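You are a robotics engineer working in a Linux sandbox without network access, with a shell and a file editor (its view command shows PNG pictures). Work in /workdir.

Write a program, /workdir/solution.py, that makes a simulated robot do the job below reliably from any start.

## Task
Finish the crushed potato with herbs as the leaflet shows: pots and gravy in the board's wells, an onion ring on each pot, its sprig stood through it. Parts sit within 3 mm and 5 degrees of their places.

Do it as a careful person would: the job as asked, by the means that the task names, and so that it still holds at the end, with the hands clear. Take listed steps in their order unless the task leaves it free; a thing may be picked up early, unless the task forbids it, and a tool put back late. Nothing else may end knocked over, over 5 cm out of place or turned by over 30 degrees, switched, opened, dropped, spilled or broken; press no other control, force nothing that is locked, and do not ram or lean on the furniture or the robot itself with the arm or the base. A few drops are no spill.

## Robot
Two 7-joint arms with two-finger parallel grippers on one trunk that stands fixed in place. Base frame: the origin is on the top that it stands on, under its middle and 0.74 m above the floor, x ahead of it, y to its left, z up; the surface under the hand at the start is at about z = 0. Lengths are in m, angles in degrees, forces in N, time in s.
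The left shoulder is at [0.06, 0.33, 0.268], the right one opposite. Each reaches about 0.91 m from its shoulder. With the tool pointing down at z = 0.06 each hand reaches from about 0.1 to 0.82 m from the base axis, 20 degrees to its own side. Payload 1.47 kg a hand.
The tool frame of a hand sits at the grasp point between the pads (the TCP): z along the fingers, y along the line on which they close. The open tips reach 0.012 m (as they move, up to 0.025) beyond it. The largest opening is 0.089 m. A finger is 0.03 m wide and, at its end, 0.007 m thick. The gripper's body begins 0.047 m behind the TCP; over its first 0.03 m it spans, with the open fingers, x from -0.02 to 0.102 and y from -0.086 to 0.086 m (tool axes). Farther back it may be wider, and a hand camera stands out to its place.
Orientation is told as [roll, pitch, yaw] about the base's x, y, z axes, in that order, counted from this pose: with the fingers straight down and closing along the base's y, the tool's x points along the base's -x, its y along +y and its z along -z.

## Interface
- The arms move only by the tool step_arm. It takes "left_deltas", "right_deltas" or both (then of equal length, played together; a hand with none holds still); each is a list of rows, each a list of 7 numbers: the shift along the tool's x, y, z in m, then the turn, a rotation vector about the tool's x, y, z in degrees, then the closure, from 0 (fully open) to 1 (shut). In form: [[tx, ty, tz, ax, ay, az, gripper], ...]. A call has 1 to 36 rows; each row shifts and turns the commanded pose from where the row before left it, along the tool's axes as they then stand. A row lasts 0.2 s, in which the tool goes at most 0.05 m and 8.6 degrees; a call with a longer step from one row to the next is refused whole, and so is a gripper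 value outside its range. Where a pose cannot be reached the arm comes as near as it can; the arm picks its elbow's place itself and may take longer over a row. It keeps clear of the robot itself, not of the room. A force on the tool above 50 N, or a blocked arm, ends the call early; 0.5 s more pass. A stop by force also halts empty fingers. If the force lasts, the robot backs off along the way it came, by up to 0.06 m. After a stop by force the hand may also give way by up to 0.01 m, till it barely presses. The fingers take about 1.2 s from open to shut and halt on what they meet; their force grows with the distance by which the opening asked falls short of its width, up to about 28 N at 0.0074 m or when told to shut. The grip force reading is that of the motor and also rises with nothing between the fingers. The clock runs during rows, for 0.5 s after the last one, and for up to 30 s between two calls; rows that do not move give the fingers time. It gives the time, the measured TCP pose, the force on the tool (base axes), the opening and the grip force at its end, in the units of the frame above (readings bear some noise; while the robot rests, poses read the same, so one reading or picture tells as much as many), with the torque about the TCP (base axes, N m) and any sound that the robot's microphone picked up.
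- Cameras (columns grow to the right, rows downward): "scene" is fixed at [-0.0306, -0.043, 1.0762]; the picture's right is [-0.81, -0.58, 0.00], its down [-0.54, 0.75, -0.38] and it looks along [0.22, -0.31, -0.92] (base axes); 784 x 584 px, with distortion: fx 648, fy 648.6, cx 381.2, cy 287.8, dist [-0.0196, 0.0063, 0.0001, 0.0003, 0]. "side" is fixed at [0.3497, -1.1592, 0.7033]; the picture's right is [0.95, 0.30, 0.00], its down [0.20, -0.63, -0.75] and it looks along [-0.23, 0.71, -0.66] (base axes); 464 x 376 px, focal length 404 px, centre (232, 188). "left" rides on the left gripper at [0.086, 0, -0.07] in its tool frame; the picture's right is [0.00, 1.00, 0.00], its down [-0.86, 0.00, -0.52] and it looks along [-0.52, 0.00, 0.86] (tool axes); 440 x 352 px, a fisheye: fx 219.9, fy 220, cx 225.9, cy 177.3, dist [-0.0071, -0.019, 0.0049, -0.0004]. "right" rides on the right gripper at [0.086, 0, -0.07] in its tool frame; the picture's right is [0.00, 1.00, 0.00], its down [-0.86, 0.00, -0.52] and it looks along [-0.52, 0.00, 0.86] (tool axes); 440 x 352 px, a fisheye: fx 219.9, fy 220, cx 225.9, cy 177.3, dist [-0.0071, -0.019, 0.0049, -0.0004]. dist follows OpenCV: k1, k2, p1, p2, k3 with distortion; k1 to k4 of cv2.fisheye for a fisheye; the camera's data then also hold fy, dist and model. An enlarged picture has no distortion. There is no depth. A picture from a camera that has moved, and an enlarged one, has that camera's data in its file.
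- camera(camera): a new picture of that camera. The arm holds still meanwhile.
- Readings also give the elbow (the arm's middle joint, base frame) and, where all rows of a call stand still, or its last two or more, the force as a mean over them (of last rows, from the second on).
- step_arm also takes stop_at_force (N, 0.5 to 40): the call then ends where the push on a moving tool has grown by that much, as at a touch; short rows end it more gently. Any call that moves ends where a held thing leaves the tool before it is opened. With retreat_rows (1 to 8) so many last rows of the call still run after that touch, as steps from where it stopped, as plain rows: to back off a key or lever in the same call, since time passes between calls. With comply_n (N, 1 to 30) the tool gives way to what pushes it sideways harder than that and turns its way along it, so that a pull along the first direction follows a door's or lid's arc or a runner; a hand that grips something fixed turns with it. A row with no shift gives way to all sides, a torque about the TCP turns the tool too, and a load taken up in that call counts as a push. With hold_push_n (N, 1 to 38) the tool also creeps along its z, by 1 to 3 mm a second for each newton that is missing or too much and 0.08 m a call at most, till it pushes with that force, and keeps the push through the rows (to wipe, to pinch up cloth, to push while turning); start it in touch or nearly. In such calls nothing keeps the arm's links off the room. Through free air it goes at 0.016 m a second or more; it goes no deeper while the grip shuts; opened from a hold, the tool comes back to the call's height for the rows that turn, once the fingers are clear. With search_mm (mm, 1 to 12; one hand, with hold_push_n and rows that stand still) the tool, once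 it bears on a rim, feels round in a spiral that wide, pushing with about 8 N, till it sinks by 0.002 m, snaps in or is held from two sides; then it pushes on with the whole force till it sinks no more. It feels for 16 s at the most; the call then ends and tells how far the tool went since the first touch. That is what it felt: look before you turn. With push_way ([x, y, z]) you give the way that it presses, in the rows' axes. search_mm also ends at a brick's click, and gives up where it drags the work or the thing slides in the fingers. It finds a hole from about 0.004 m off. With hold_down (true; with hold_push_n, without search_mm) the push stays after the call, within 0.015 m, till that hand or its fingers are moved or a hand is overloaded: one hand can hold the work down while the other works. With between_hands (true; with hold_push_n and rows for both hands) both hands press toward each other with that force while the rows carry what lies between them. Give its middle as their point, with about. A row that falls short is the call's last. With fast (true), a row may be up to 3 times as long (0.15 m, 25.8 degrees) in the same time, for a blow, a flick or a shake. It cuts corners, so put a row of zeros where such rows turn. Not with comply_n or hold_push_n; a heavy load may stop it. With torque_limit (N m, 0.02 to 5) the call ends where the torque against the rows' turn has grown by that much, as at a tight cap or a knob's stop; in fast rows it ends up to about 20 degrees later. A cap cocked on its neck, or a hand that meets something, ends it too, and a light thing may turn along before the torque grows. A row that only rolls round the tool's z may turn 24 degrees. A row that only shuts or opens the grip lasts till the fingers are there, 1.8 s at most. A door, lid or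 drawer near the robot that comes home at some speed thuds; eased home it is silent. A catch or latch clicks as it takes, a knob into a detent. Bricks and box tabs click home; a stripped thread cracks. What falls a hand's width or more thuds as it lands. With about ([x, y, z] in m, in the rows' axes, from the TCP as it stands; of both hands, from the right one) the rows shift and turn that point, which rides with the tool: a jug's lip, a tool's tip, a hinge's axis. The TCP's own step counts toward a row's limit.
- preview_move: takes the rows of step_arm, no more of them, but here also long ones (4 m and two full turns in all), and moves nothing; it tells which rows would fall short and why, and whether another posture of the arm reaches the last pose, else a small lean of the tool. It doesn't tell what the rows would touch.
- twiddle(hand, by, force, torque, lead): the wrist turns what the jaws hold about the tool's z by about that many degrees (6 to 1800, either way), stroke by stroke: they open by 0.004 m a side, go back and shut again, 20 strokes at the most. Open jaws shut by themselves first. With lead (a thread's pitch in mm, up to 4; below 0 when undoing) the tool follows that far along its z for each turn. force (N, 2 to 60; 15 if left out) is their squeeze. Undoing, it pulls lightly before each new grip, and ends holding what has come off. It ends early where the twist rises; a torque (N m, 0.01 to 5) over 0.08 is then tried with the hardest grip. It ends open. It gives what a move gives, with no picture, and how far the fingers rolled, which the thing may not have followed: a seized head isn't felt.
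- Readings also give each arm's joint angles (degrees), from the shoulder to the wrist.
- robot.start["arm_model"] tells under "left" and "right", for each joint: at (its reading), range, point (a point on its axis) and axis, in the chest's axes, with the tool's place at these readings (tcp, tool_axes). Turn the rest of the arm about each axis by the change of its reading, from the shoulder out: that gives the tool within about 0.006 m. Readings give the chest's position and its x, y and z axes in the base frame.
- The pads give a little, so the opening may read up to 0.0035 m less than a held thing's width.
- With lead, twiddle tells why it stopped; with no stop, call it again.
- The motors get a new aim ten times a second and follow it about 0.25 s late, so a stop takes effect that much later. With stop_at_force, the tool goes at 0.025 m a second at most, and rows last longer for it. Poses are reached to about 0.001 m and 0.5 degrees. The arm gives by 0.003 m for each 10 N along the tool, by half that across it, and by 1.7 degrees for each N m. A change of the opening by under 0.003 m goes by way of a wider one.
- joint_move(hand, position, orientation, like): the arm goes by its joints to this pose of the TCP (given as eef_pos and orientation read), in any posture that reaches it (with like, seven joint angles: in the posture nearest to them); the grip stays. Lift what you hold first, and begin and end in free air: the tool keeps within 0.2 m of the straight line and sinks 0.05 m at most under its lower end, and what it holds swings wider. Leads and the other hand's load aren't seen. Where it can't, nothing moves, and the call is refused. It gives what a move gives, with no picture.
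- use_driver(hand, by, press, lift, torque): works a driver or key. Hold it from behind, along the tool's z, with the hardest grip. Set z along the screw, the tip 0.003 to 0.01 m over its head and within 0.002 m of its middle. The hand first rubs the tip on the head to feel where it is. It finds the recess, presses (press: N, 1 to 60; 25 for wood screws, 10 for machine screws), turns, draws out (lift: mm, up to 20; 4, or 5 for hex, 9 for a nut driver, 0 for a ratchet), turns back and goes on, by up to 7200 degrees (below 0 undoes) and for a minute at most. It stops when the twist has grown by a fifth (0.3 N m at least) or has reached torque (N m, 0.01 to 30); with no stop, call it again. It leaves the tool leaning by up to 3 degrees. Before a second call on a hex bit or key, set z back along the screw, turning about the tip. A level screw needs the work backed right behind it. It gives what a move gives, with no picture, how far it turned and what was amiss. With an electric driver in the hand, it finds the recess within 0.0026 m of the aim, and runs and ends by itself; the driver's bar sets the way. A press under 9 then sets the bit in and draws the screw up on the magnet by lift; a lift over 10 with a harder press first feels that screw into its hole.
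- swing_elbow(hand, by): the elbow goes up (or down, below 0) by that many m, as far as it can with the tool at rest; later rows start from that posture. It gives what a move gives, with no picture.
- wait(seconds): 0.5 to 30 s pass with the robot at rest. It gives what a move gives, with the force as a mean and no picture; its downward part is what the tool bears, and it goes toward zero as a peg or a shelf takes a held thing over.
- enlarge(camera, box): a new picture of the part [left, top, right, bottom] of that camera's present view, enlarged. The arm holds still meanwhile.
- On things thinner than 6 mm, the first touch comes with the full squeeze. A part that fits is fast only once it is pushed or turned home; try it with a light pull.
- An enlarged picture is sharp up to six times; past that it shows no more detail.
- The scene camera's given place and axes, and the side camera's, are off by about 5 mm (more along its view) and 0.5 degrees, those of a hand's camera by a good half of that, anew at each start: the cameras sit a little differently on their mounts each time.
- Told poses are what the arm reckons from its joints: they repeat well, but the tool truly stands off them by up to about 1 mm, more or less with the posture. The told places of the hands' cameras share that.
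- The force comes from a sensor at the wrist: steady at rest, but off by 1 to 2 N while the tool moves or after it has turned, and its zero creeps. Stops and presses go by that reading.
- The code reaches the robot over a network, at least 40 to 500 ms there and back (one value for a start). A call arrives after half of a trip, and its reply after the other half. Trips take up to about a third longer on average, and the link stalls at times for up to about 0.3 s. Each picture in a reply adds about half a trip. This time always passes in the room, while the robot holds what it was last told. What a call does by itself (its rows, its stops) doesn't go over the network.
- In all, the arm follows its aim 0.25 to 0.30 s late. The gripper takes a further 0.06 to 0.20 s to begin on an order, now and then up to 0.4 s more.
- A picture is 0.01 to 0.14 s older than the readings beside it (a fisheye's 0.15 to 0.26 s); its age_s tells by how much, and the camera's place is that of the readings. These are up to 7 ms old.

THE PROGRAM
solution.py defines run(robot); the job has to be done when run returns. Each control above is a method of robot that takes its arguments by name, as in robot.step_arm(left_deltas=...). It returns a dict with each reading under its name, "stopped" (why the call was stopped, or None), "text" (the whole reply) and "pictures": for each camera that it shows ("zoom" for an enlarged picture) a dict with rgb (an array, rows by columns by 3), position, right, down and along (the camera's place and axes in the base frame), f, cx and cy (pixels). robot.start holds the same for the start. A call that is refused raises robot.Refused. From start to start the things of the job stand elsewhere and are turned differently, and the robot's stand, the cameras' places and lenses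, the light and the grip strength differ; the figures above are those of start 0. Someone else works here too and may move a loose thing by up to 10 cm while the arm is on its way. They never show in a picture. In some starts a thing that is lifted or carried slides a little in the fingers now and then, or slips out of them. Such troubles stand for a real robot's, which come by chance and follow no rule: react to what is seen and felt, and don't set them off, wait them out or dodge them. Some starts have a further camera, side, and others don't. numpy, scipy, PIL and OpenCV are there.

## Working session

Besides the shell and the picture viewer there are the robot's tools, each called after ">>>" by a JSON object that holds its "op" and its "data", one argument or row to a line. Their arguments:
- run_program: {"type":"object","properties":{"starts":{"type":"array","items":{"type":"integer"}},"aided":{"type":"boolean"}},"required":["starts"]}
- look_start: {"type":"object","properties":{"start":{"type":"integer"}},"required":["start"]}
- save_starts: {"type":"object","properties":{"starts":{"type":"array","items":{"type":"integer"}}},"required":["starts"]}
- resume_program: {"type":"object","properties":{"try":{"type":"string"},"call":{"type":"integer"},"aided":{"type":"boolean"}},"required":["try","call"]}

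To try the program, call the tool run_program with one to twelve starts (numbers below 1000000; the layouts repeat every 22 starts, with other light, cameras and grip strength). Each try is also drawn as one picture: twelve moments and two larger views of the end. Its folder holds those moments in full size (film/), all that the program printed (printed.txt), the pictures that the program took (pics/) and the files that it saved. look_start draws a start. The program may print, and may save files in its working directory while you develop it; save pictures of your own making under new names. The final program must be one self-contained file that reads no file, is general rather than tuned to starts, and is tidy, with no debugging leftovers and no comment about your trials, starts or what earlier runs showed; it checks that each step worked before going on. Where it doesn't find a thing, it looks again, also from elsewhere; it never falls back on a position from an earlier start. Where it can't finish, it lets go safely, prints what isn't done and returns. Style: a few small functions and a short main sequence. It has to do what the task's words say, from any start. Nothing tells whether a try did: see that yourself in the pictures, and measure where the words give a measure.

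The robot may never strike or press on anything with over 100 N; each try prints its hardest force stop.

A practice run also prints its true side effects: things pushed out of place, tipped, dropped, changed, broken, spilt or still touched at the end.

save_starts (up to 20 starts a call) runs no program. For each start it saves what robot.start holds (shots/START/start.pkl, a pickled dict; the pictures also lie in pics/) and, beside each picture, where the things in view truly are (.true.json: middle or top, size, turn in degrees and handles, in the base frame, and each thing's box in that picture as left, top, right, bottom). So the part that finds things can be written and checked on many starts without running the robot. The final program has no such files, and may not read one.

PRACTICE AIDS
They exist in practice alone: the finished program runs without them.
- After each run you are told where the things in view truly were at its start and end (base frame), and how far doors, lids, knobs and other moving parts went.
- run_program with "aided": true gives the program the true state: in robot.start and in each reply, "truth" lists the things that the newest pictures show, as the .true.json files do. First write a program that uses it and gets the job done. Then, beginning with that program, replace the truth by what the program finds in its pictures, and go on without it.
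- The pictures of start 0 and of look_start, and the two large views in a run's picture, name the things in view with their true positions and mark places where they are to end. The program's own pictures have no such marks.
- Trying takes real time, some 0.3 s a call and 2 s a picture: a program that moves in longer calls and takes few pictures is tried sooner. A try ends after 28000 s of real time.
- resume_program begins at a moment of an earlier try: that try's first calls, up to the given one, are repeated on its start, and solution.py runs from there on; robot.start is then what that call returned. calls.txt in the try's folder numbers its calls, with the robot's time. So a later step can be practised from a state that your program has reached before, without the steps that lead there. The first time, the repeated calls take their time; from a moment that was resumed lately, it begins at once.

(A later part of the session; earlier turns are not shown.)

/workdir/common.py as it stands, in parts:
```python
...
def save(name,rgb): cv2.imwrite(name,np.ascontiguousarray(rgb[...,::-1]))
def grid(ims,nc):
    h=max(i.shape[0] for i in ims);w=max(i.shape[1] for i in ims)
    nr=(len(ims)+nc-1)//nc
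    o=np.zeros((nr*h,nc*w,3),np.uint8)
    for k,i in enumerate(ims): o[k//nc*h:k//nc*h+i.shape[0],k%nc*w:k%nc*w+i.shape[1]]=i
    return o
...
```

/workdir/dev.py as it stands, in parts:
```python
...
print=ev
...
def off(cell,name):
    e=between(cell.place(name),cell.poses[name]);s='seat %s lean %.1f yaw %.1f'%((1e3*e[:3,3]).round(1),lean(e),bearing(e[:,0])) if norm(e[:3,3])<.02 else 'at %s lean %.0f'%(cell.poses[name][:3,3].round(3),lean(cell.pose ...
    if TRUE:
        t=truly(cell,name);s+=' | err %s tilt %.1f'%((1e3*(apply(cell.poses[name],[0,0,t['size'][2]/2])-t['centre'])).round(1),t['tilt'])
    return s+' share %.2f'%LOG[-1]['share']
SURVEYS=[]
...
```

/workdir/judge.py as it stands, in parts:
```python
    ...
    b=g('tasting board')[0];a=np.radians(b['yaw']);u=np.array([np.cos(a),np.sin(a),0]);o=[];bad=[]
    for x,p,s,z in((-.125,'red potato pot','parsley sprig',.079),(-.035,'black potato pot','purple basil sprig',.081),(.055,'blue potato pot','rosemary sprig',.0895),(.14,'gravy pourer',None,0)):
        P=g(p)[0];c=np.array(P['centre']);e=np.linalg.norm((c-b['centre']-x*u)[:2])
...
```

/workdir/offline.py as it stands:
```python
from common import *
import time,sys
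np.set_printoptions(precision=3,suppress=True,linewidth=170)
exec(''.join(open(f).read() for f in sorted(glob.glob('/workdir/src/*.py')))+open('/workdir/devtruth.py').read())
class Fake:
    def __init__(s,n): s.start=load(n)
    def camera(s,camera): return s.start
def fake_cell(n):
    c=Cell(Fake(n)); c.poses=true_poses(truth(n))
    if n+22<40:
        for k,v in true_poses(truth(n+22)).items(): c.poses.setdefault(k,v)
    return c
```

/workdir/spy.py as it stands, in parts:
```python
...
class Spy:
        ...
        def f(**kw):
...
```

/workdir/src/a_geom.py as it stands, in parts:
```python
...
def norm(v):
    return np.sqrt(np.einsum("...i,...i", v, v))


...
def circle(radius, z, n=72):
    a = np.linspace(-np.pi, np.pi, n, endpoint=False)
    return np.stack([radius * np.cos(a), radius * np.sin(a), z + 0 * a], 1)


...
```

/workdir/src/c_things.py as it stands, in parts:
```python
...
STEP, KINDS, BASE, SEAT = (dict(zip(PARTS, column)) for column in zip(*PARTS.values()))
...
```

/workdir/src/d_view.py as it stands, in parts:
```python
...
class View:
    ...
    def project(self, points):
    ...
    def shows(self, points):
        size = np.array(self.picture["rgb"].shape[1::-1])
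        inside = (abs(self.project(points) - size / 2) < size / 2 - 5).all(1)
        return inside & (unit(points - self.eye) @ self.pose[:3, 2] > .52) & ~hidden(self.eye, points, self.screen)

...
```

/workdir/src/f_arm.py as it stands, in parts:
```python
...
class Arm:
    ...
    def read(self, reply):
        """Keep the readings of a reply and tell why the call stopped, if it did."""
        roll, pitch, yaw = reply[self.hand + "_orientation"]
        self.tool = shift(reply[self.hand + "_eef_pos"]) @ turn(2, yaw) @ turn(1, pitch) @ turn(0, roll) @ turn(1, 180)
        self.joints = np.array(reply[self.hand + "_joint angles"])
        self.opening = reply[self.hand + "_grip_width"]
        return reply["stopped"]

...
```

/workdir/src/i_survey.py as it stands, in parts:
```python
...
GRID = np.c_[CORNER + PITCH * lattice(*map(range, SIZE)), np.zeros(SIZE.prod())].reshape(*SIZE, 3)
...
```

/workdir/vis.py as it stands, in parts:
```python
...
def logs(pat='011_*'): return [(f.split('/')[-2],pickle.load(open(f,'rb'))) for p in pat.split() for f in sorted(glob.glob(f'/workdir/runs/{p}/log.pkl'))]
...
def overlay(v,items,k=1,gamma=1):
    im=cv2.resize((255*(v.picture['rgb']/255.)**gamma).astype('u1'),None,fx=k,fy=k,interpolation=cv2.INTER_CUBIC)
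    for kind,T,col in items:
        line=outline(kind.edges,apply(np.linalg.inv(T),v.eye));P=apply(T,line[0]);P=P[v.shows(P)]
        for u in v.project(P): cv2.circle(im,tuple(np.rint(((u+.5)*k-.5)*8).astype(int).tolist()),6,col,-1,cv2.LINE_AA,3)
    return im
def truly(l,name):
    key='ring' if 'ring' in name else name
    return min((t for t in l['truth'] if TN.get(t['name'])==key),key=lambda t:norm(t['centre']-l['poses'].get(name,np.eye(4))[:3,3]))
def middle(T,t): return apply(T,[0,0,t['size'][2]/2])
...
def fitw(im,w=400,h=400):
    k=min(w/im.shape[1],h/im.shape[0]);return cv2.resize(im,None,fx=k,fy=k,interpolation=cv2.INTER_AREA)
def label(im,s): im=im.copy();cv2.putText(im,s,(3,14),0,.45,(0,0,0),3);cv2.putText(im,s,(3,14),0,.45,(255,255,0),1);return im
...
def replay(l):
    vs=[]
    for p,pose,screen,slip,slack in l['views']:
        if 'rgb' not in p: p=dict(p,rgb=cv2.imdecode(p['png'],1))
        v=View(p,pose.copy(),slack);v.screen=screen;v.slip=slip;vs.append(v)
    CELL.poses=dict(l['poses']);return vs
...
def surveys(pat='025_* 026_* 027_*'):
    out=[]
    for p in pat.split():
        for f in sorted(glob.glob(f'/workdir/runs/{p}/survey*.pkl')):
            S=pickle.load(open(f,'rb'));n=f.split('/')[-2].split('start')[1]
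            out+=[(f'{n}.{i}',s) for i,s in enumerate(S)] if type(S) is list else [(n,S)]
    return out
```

```bash
cd /workdir && cut -c1-170 runs/035_start108/events.txt | sed -n '130,145p'; cat > t1.py <<'E'
exec(open('vis.py').read())
(n,L),=logs('035_start108')
ims=[]
for i,l in enumerate(L):
    if 545<l['t']<590:
        t=truly(l,l['name']) if l['name']!='leaflet' else None
        print(i,round(l['t']),l['tag'],l['name'],len(l['views']),'share %.2f'%l['share'],'err',(1e3*(middle(l['after'],t)-t['centre'])).round(1),t['centre'],t['tilt'])
        if l['t']<557:
            for v in replay(l): ims.append(label(fitw(overlay(v,[(KINDS[l['name']],l['after'],(255,0,0))],2,.7),440,440),f"{i} {l['name']}"))
save('o.png',grid(ims,4))
E
python t1.py
```

```text
 1202 inspect right second ring seat [ 4.2 0.3 -0.2] lean 0.0 yaw -0.0 | err [ 0.3 -0.4 -0.1] tilt 0.0 share 0.81 cpu 4
 1202  !! pick the basil is out of reach
 1202 Setback: the basil is out of reach
 1242 find_all []  [] cpu 10
 1242 choose_move second ring right 7.6 True cpu 2
 1264 inspect right second ring seat [ 5.5 0.6 -0. ] lean 0.0 yaw -0.0 | err [ 0.6 -1.3 0. ] tilt 0.0 share 0.83 cpu 4
 1264  !! pick the basil is out of reach
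 1264 Setback: the basil is out of reach
 1309 find_all []  [] cpu 9
 1309 choose_move second ring right 5.2 True cpu 2
 1326 inspect right second ring seat [ 4.7 0.1 -0.8] lean 0.0 yaw -0.0 | err [-0.3 -0.8 -0.7] tilt 0.0 share 0.84 cpu 4
 1326  !! pick the basil is out of reach
 1326 Setback: the basil is out of reach
 1373 find_all []  [] cpu 8
 1373 choose_move second ring right 6.1 True cpu 2
 1389 inspect right second ring seat [ 4.5 0.4 -0.5] lean 0.0 yaw -0.0 | err [-0.5 -0.7 -0.5] tilt 0.0 share 0.83 cpu 3
51 555 sight_in_hand black pot 2 share 0.49 err [ 0.3  0.  -1.1] [0.243, -0.287, 0.041] 0
52 555 sight_in_hand board 2 share 0.48 err [-0.1 -2.3 -1.3] [0.249, -0.322, 0.015] 0
53 555 sight_in_hand basil 3 share 0.77 err [ 0.1 -2.4  0.2] [0.243, -0.29, 0.15] 1
54 563 sight_in_hand black pot 1 share 0.63 err [-0.  -0.7 -1.1] [0.245, -0.286, 0.041] 0
55 568 sight_in_hand black pot 2 share 0.68 err [-0.  -0.8 -1.1] [0.245, -0.286, 0.041] 0
56 568 sight_in_hand board 2 share 0.87 err [ 0.  -0.9 -1.1] [0.249, -0.322, 0.015] 0
57 568 sight_in_hand basil 3 share 1.00 err [-2.8 -1.3 -4.1] [0.243, -0.29, 0.15] 0
58 577 sight_in_hand black pot 1 share 0.75 err [-0.2 -0.7 -1.1] [0.245, -0.286, 0.041] 0
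59 584 sight_in_hand black pot 2 share 0.71 err [-0.2 -0.8 -1.1] [0.245, -0.286, 0.041] 0
60 584 sight_in_hand board 2 share 0.78 err [ 1. -2. -1.] [0.249, -0.322, 0.015] 0
61 584 sight_in_hand basil 3 share 0.65 err [ 4.1 -7.5 -0.3] [0.242, -0.29, 0.15] 1
```

View /workdir/o.png

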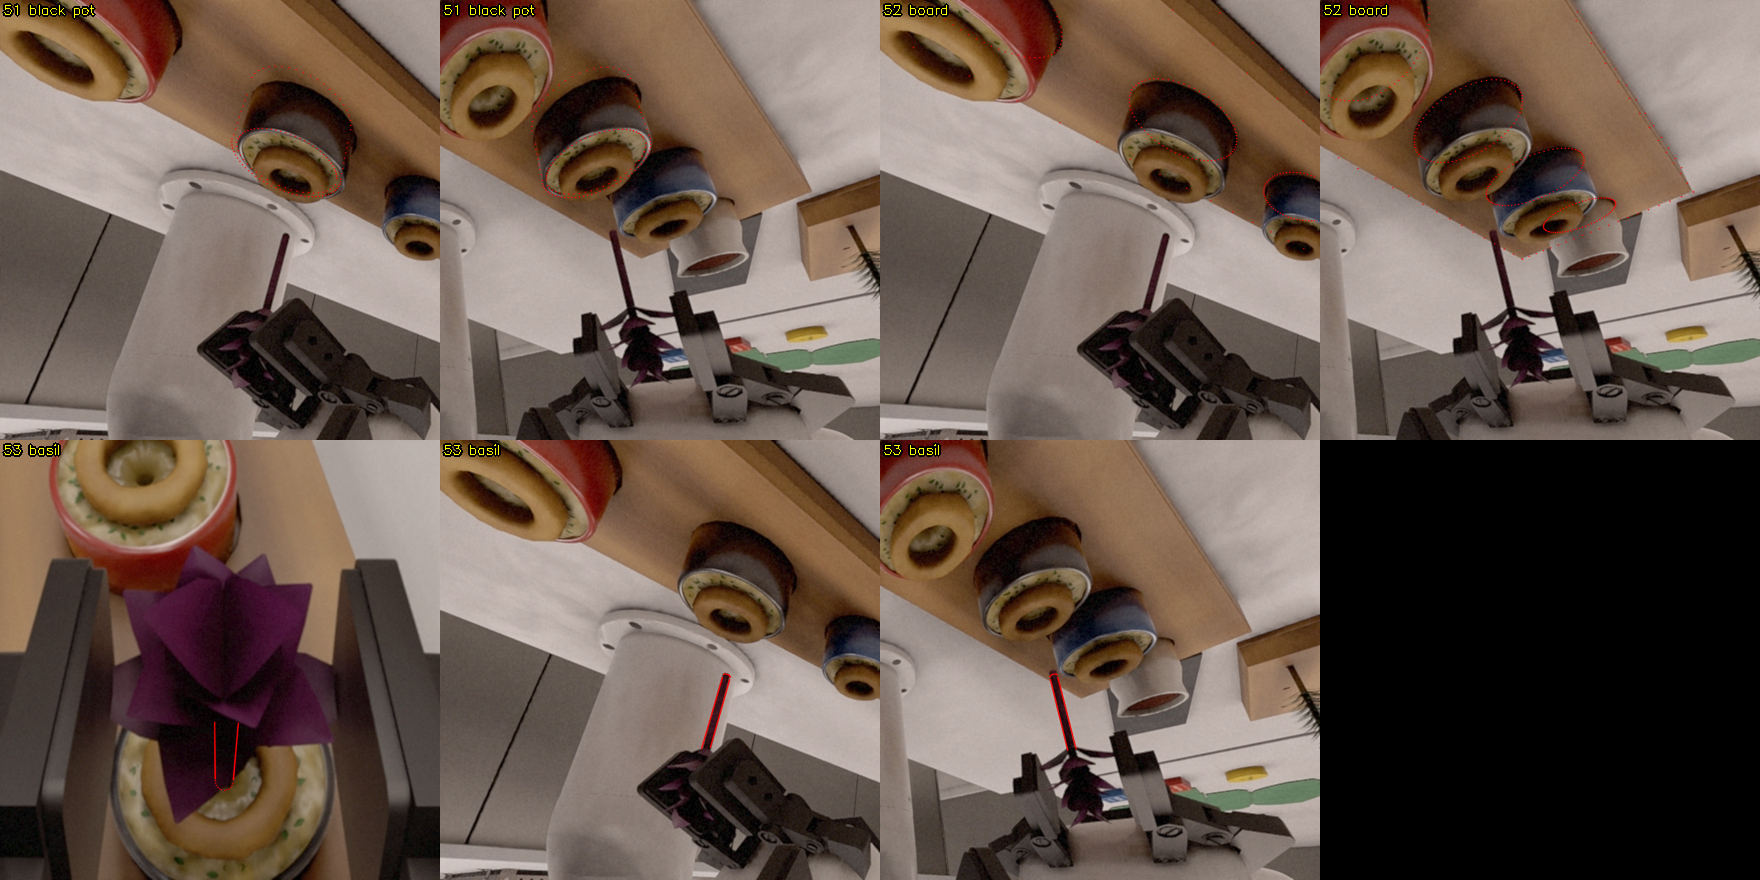

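```bash
cd /workdir && cat > t1.py <<'E'
exec(open('vis.py').read())
(n,L),=logs('035_start108')
ims=[]
for i,l in enumerate(L):
    if i in (50,54,55,57,59,61):
        t=truly(l,l['name']) if l['name']!='leaflet' else None
        print(i,round(l['t']),l['tag'],l['name'],len(l['views']),'share %.2f'%l['share'],'err',(1e3*(middle(l['after'],t)-t['centre'])).round(1),t['centre'],t['tilt'],[ (v.eye.round(2),v.slip.round(1),v.slack) for v in replay(l)])
        for v in replay(l): ims.append(label(fitw(overlay(v,[(KINDS[l['name']],l['after'],(255,0,0))],2,.7),440,440),f"{i} {l['name']}"))
save('o.png',grid(ims,4))
E
python t1.py
```

```text
50 542 sight_in_hand black pot 1 share 0.53 err [ 0.2  0.1 -1.1] [0.243, -0.287, 0.041] 0 [(array([ 0.24, -0.32,  0.28]), array([0., 0.]), 0.0002)]
54 563 sight_in_hand black pot 1 share 0.63 err [-0.  -0.7 -1.1] [0.245, -0.286, 0.041] 0 [(array([ 0.24, -0.32,  0.28]), array([0., 0.]), 0.0002)]
55 568 sight_in_hand black pot 2 share 0.68 err [-0.  -0.8 -1.1] [0.245, -0.286, 0.041] 0 [(array([ 0.44, -0.21,  0.22]), array([0., 0.]), 0.0007), (array([ 0.44, -0.21,  0.22]), array([0., 0.]), 0.0007)]
57 568 sight_in_hand basil 3 share 1.00 err [-2.8 -1.3 -4.1] [0.243, -0.29, 0.15] 0 [(array([ 0.24, -0.32,  0.28]), array([0., 0.]), 0.0002), (array([ 0.44, -0.21,  0.22]), array([0.4, 0.7]), 0.0002), (array([ 0.44, -0.21,  0.22]), array([-0.2,  0.8]), 0.0002)]
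59 584 sight_in_hand black pot 2 share 0.71 err [-0.2 -0.8 -1.1] [0.245, -0.286, 0.041] 0 [(array([ 0.09, -0.01,  0.26]), array([0., 0.]), 0.0007), (array([ 0.09, -0.01,  0.26]), array([0., 0.]), 0.0007)]
61 584 sight_in_hand basil 3 share 0.65 err [ 4.1 -7.5 -0.3] [0.242, -0.29, 0.15] 1 [(array([ 0.24, -0.32,  0.28]), array([0., 0.]), 0.0002), (array([ 0.09, -0.01,  0.26]), array([-1.6,  2. ]), 0.0002), (array([ 0.09, -0.01,  0.26]), array([0.4, 1.6]), 0.0002)]
```

View /workdir/o.png

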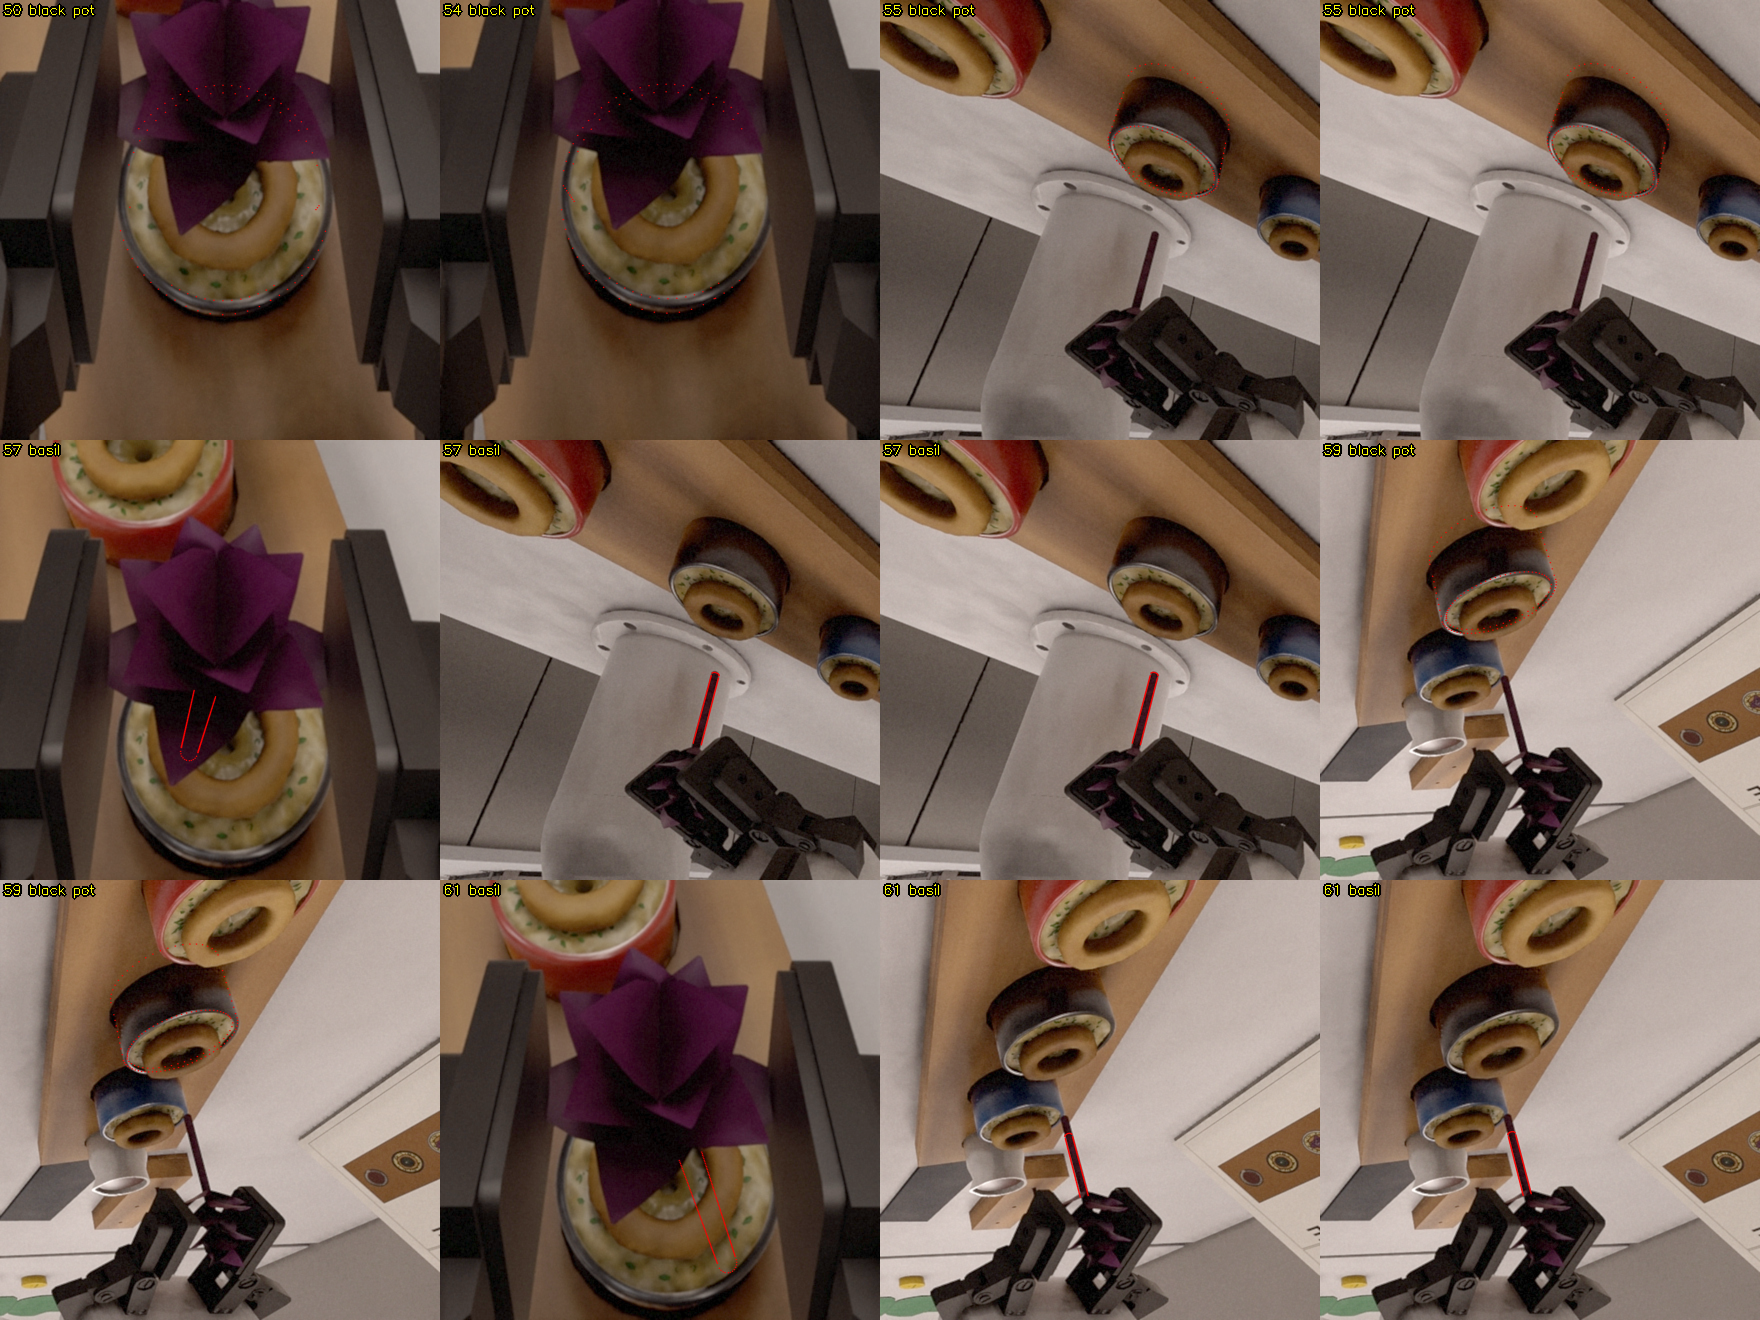

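```bash
cd /workdir && cat sv.py; cat > t1.py <<'E'
exec(open('vis.py').read())
ims=[]
for n,s in surveys('035_start104 034_start98'):
    t=[t for t in s['truth'] if t['name']=='gravy pourer'][0]
    if n not in ('104.1','104.3','98.2','98.4'): 
        continue
    print(n,t['centre'],t['tilt'],len(s['views']))
    c=np.array(t['centre'])
    vs=sorted([v for v in replay(s) if v.shows(c[None])[0]],key=lambda v:norm(v.eye-c))[:7]
    row=[label(cv2.resize(cv2.getRectSubPix(v.picture['rgb'],(70,70),tuple(v.project(c).tolist())),(240,240),interpolation=cv2.INTER_CUBIC),n+' %.2f'%norm(v.eye-c)) for v in vs]
    ims+=row+[row[0]*0]*(7-len(row))
save('o.png',grid(ims,7))
E
python t1.py
```

```text
exec(open('vis.py').read())
DEBUG={};_m=Mosaic.match
def match(s,looks,*a): r=_m(s,looks,*a);DEBUG.setdefault([k for k in LOOKS if any(x is looks for x in [LOOKS[k],*FALLEN.get(k,[])])][0],[]).append(r[::-1]);return r
Mosaic.match=match
orient_board=lambda v,p,b:p
S=[s for s in surveys(*sys.argv[2:3]) if s[0] not in('69.4','69.5','69.6','69.7','69.8')]
if len(sys.argv)>3: S=[s for s in S if s[0] in sys.argv[3].split()]
for n,l in S[int(sys.argv[1])::2]:
    vs=replay(l);P=true_poses(l['truth']);t=time.time();DEBUG.clear()
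    if '.' not in n:
        for v in vs: v.screen=v.screen+FRINGE
    if 'before' in l: CELL.poses=dict(l['before'])
    CELL.done=l.get('done',set())
    find_all(CELL,vs,CLEAR);out=[]
    for k,M in DEBUG.items():
        m=LOOKS[k].middle;Q=[P[r] for r in RINGS] if k in RINGS else [P[k]]
        if KINDS[k] in SPRIGS: m=truly(l,k)['size'][2]/2*Z
        d=lambda T:min(norm(apply(T,m)-apply(q,m)) for q in Q)
        s,T=max(M,key=lambda a:a[0]);f,F=max([(a,b) for a,b in M if d(b)>.02]+[(0,T)],key=lambda a:a[0]);T=CELL.poses.get(k,T)
        ang=abs(lean(T)-lean(P[k]))%180 if k in PARTS else abs((bearing(T[:,0])-bearing(P[k][:,0])+90)%(360 if k in('leaflet',) else 180)-90)
        near=min(P,key=lambda o:gap(balls([apply(F,m)],0),apply(P[o],KINDS[o].body)))
        if s<.55 or f>.7*s and k!='leaflet' and near!=k or d(T)>.007 or ang>(20 if k in PARTS else 2): out.append(k+' %2d/%2d %d,%d'%(100*s,100*f,1e3*d(T),ang)+(f' ({near} z{1e3*apply(F,m)[2]:.0f})' if f>.7*s and near!=k else ''))
    print(n,'|'.join(out),flush=True)
104.1 [0.467, -0.169, 0.023] 90 10
104.3 [0.467, -0.169, 0.023] 90 10
98.2 [0.072, 0.215, 0.03] 0 10
98.4 [0.165, 0.183, 0.023] 90 10
```

View /workdir/o.png

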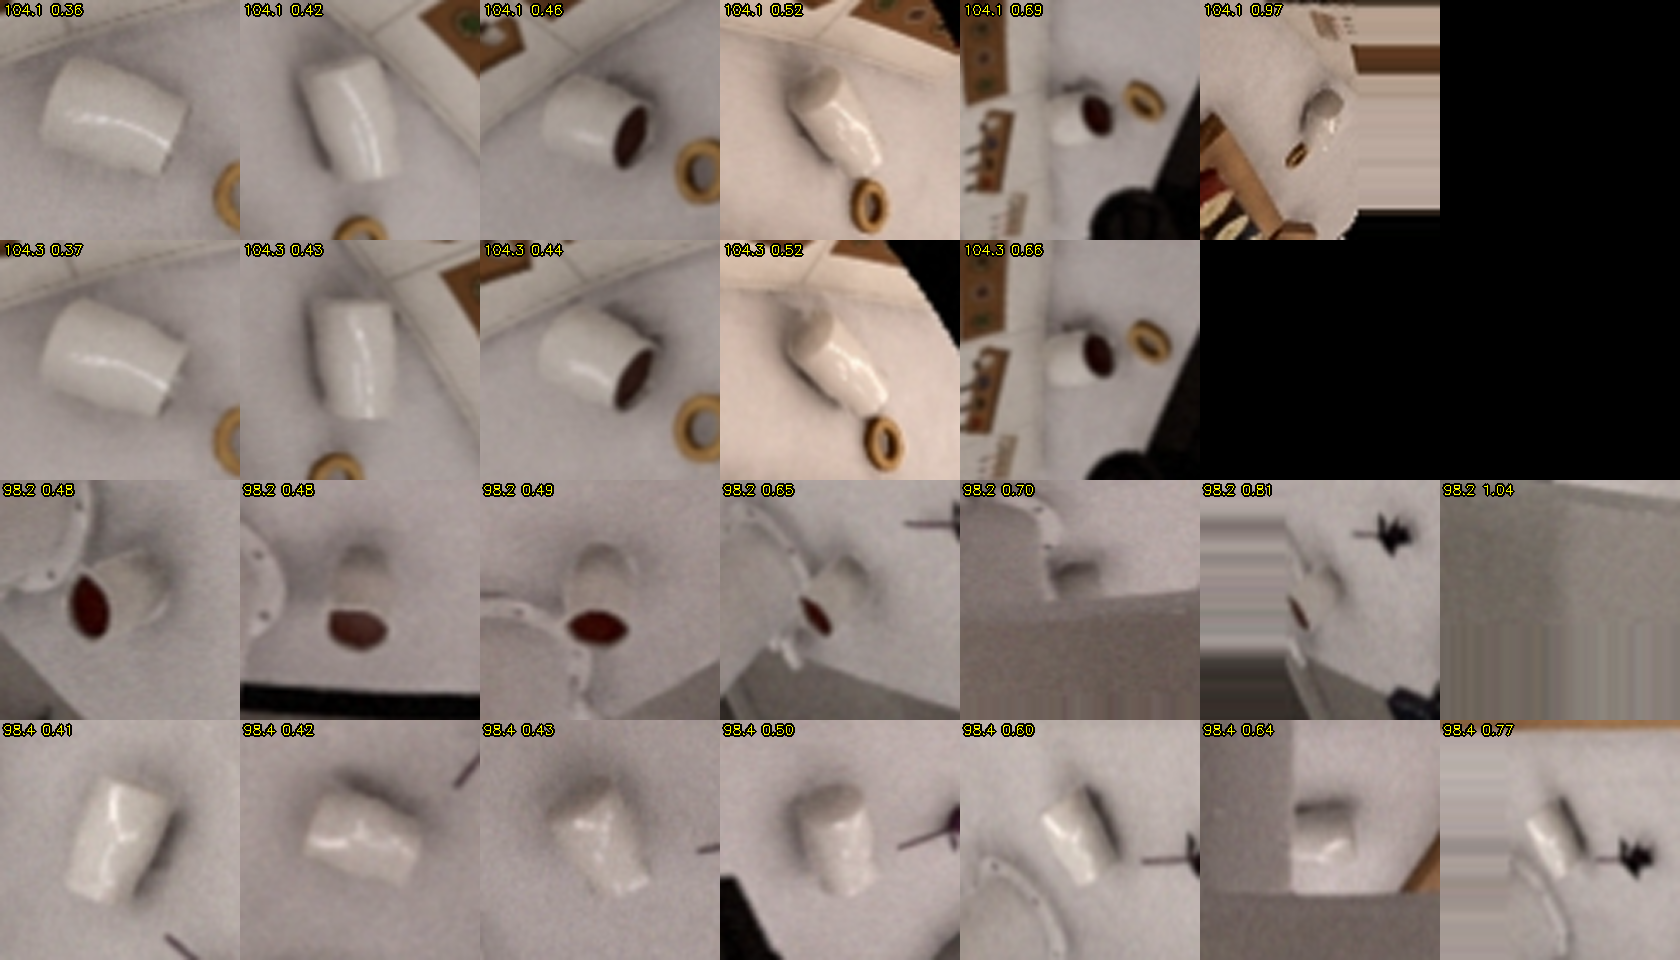

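```bash
cd /workdir && cat > t1.py <<'E'
exec(open('vis.py').read())
ims=[]
for n,s in surveys('035_start104 034_start98'):
    t=[t for t in s['truth'] if t['name']=='gravy pourer'][0]
    if n not in ('104.1','98.4'): continue
    c=np.array(t['centre'])
    vs=sorted([v for v in replay(s) if v.shows(c[None])[0]],key=lambda v:norm(v.eye-c))[:4]
    for v in vs:
        w=np.array([v.shows(row + .02 * Z) / norm(row - v.eye) ** 2 for row in GRID]);top=GRID[w > w.max() / 2] + .02 * Z
        rgb = cv2.GaussianBlur(v.picture["rgb"].astype("f4"), (0, 0), .6)
        white = rgb[tuple(v.project(top).astype(int).T[::-1])]
        white = np.median(white[white[:, 2] >= np.median(white[:, 2])], 0)
        r, g, b = np.log((rgb / white + .12) / 1.12).transpose(2, 0, 1)
        u=v.project(c).astype(int);sl=np.s_[u[1]-5:u[1]+6,u[0]-5:u[0]+6]
        print(n,white,[np.percentile(f[sl],[10,50,90]).round(3) for f in (g,r-g,g-b)])
        im=np.clip(128+np.stack([(r-g)*1000,(g-b)*1000,g*300],2),0,255).astype('u1');cv2.circle(im,u.tolist(),25,(255,255,255));ims+=[im]
save('o.png',grid(ims,4))
E
python t1.py
```

```text
104.1 [162.939 153.523 149.642] [array([0.074, 0.098, 0.181]), array([-0.014, -0.007,  0.001]), array([-0.   ,  0.013,  0.023])]
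104.1 [157.684 148.122 144.45 ] [array([0.104, 0.163, 0.223]), array([-0.019, -0.01 , -0.001]), array([-0.001,  0.012,  0.021])]
104.1 [164.005 155.911 153.203] [array([-0.103, -0.022,  0.038]), array([0.004, 0.009, 0.018]), array([0.023, 0.036, 0.044])]
104.1 [188.088 168.166 155.944] [array([-0.001,  0.121,  0.204]), array([-0.022, -0.002,  0.016]), array([0.003, 0.014, 0.026])]
98.4 [177.354 166.139 159.935] [array([0.06 , 0.141, 0.195]), array([-0.018, -0.01 , -0.003]), array([-0.004,  0.004,  0.015])]
98.4 [159.232 145.409 140.92 ] [array([0.075, 0.131, 0.213]), array([-0.02 , -0.012,  0.001]), array([-0.002,  0.007,  0.014])]
98.4 [160.246 146.138 141.346] [array([0.092, 0.133, 0.192]), array([-0.021, -0.009, -0.001]), array([-0.007,  0.003,  0.011])]
98.4 [170.654 155.84  152.064] [array([-0.038,  0.092,  0.203]), array([-0.019, -0.005,  0.007]), array([0.008, 0.016, 0.025])]
```

View /workdir/o.png

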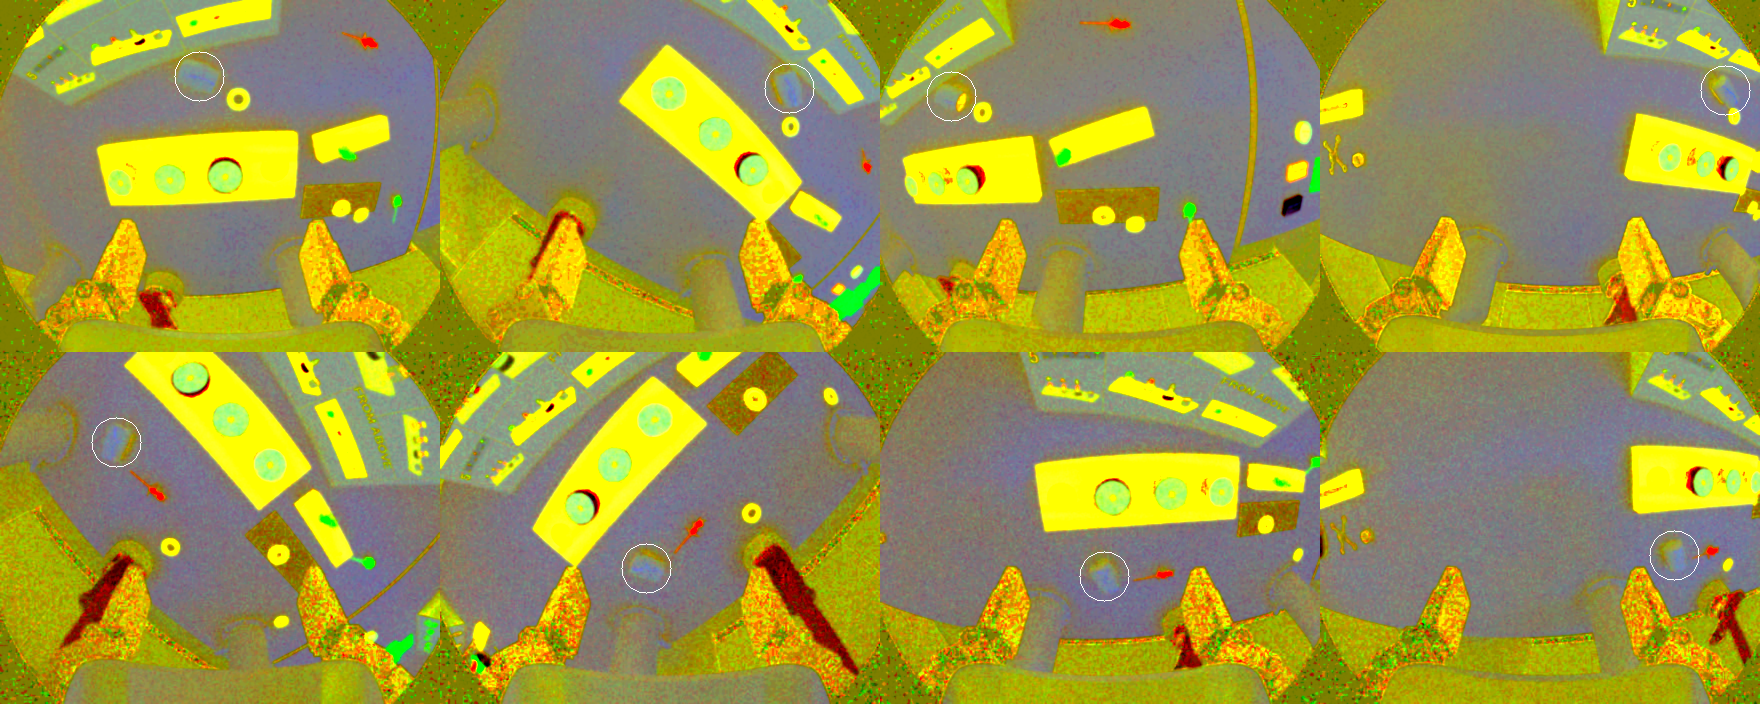

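```bash
cd /workdir && cat > t1.py <<'E'
exec(open('vis.py').read())
ims=[]
for n,s in surveys('035_* 034_start98'):
    t=[t for t in s['truth'] if t['name']=='gravy pourer'][0]
    if n not in ('104.1','98.4','105.0','106.0','107.0','109.0','110.0','111.0'): continue
    c=np.array(t['centre'])
    vs=sorted([v for v in replay(s) if v.shows(c[None])[0]],key=lambda v:norm(v.eye-c))[:4 if n in('104.1','98.4') else 2 if n<'107' else 1]
    for v in vs:
        w=np.array([v.shows(row + .02 * Z) / norm(row - v.eye) ** 2 for row in GRID]);top=GRID[w > w.max() / 2] + .02 * Z
        rgb = cv2.GaussianBlur(v.picture["rgb"].astype("f4"), (0, 0), .6)
        white = rgb[tuple(v.project(top).astype(int).T[::-1])]
        white = np.median(white[white[:, 2] >= np.median(white[:, 2])], 0)
        r, g, b = np.log((rgb / white + .12) / 1.12).transpose(2, 0, 1)
        u=v.project(c).astype(int)
        f=(g-b)+.12*g-.3*(r-g);ok=(abs(r-g)<.04)&(g-b<.07)&(g>-.25)
        im=np.clip(60+f*5000,0,255).astype('u1')[...,None].repeat(3,2);im[~ok]=v.picture['rgb'][~ok]//3;cv2.circle(im,u.tolist(),25,(255,0,0));ims+=[im]
save('o.png',grid(ims,4))
E
python t1.py
```

```text
(no output)
```

View /workdir/o.png

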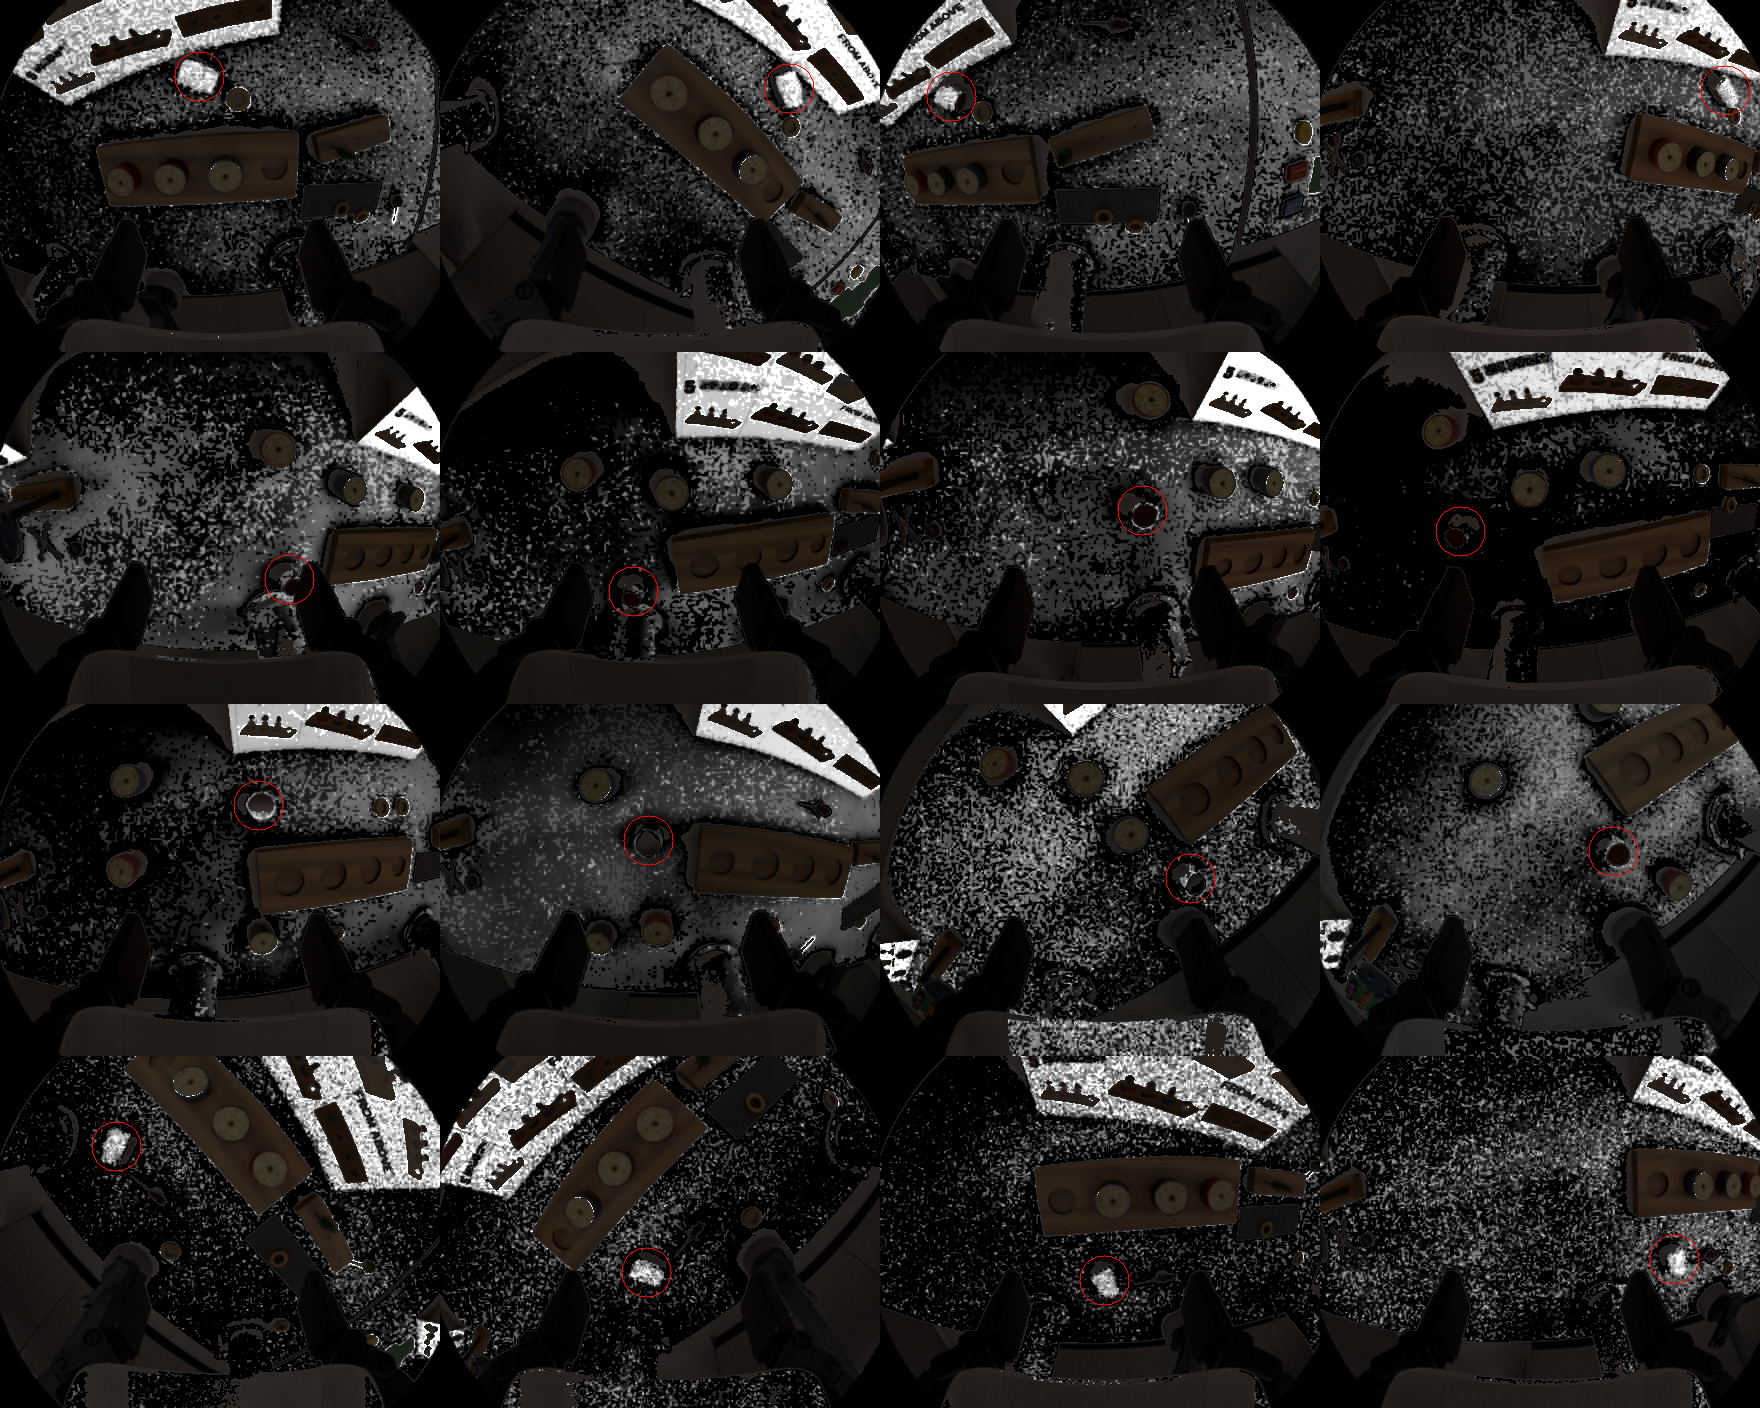

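```bash
cd /workdir && sed -n '128,165p' runs/035_start104/calls.txt | cut -c1-260; cat runs/0{2,3}*/events.txt | grep -E "left the tool|has slipped" | grep -v Setback | grep '!!' | awk '{$1="";print}' | cut -c1-60 | sort | uniq -c
```

```text
128 263.9 s step_arm
129 266.5 s joint_move
130 267.9 s step_arm
131 269.4 s step_arm
132 271.8 s step_arm
133 274.0 s joint_move
134 275.5 s joint_move
135 278.3 s joint_move
136 278.5 s camera
137 280.7 s joint_move
138 280.9 s camera
139 283.0 s joint_move
140 283.3 s camera
141 285.3 s joint_move
142 285.5 s camera
143 287.4 s joint_move
144 287.6 s camera
145 291.9 s joint_move
146 294.2 s joint_move
147 296.5 s step_arm
148 298.4 s joint_move
149 298.6 s camera
150 301.4 s joint_move
151 301.6 s camera
152 303.5 s joint_move
153 303.7 s camera
154 306.6 s joint_move
155 306.8 s camera
156 308.6 s joint_move
157 308.7 s camera
158 328.8 s joint_move
159 331.7 s joint_move
160 333.6 s step_arm
161 335.5 s joint_move
162 335.6 s camera
163 338.4 s joint_move
164 338.6 s camera
165 340.6 s joint_move
      1  !! lower stopped in row 2 left hand: the held thing left th
      2  !! pick the blue pot has slipped
      1  !! pick the red pot has slipped
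      1  !! pick the rosemary has slipped
      1  !! put stopped in row 2 left hand: the held thing left the 
      1  !! put stopped left hand: the held thing left the tool; the
      2  !! put stopped right hand: the held thing left the tool; th
```

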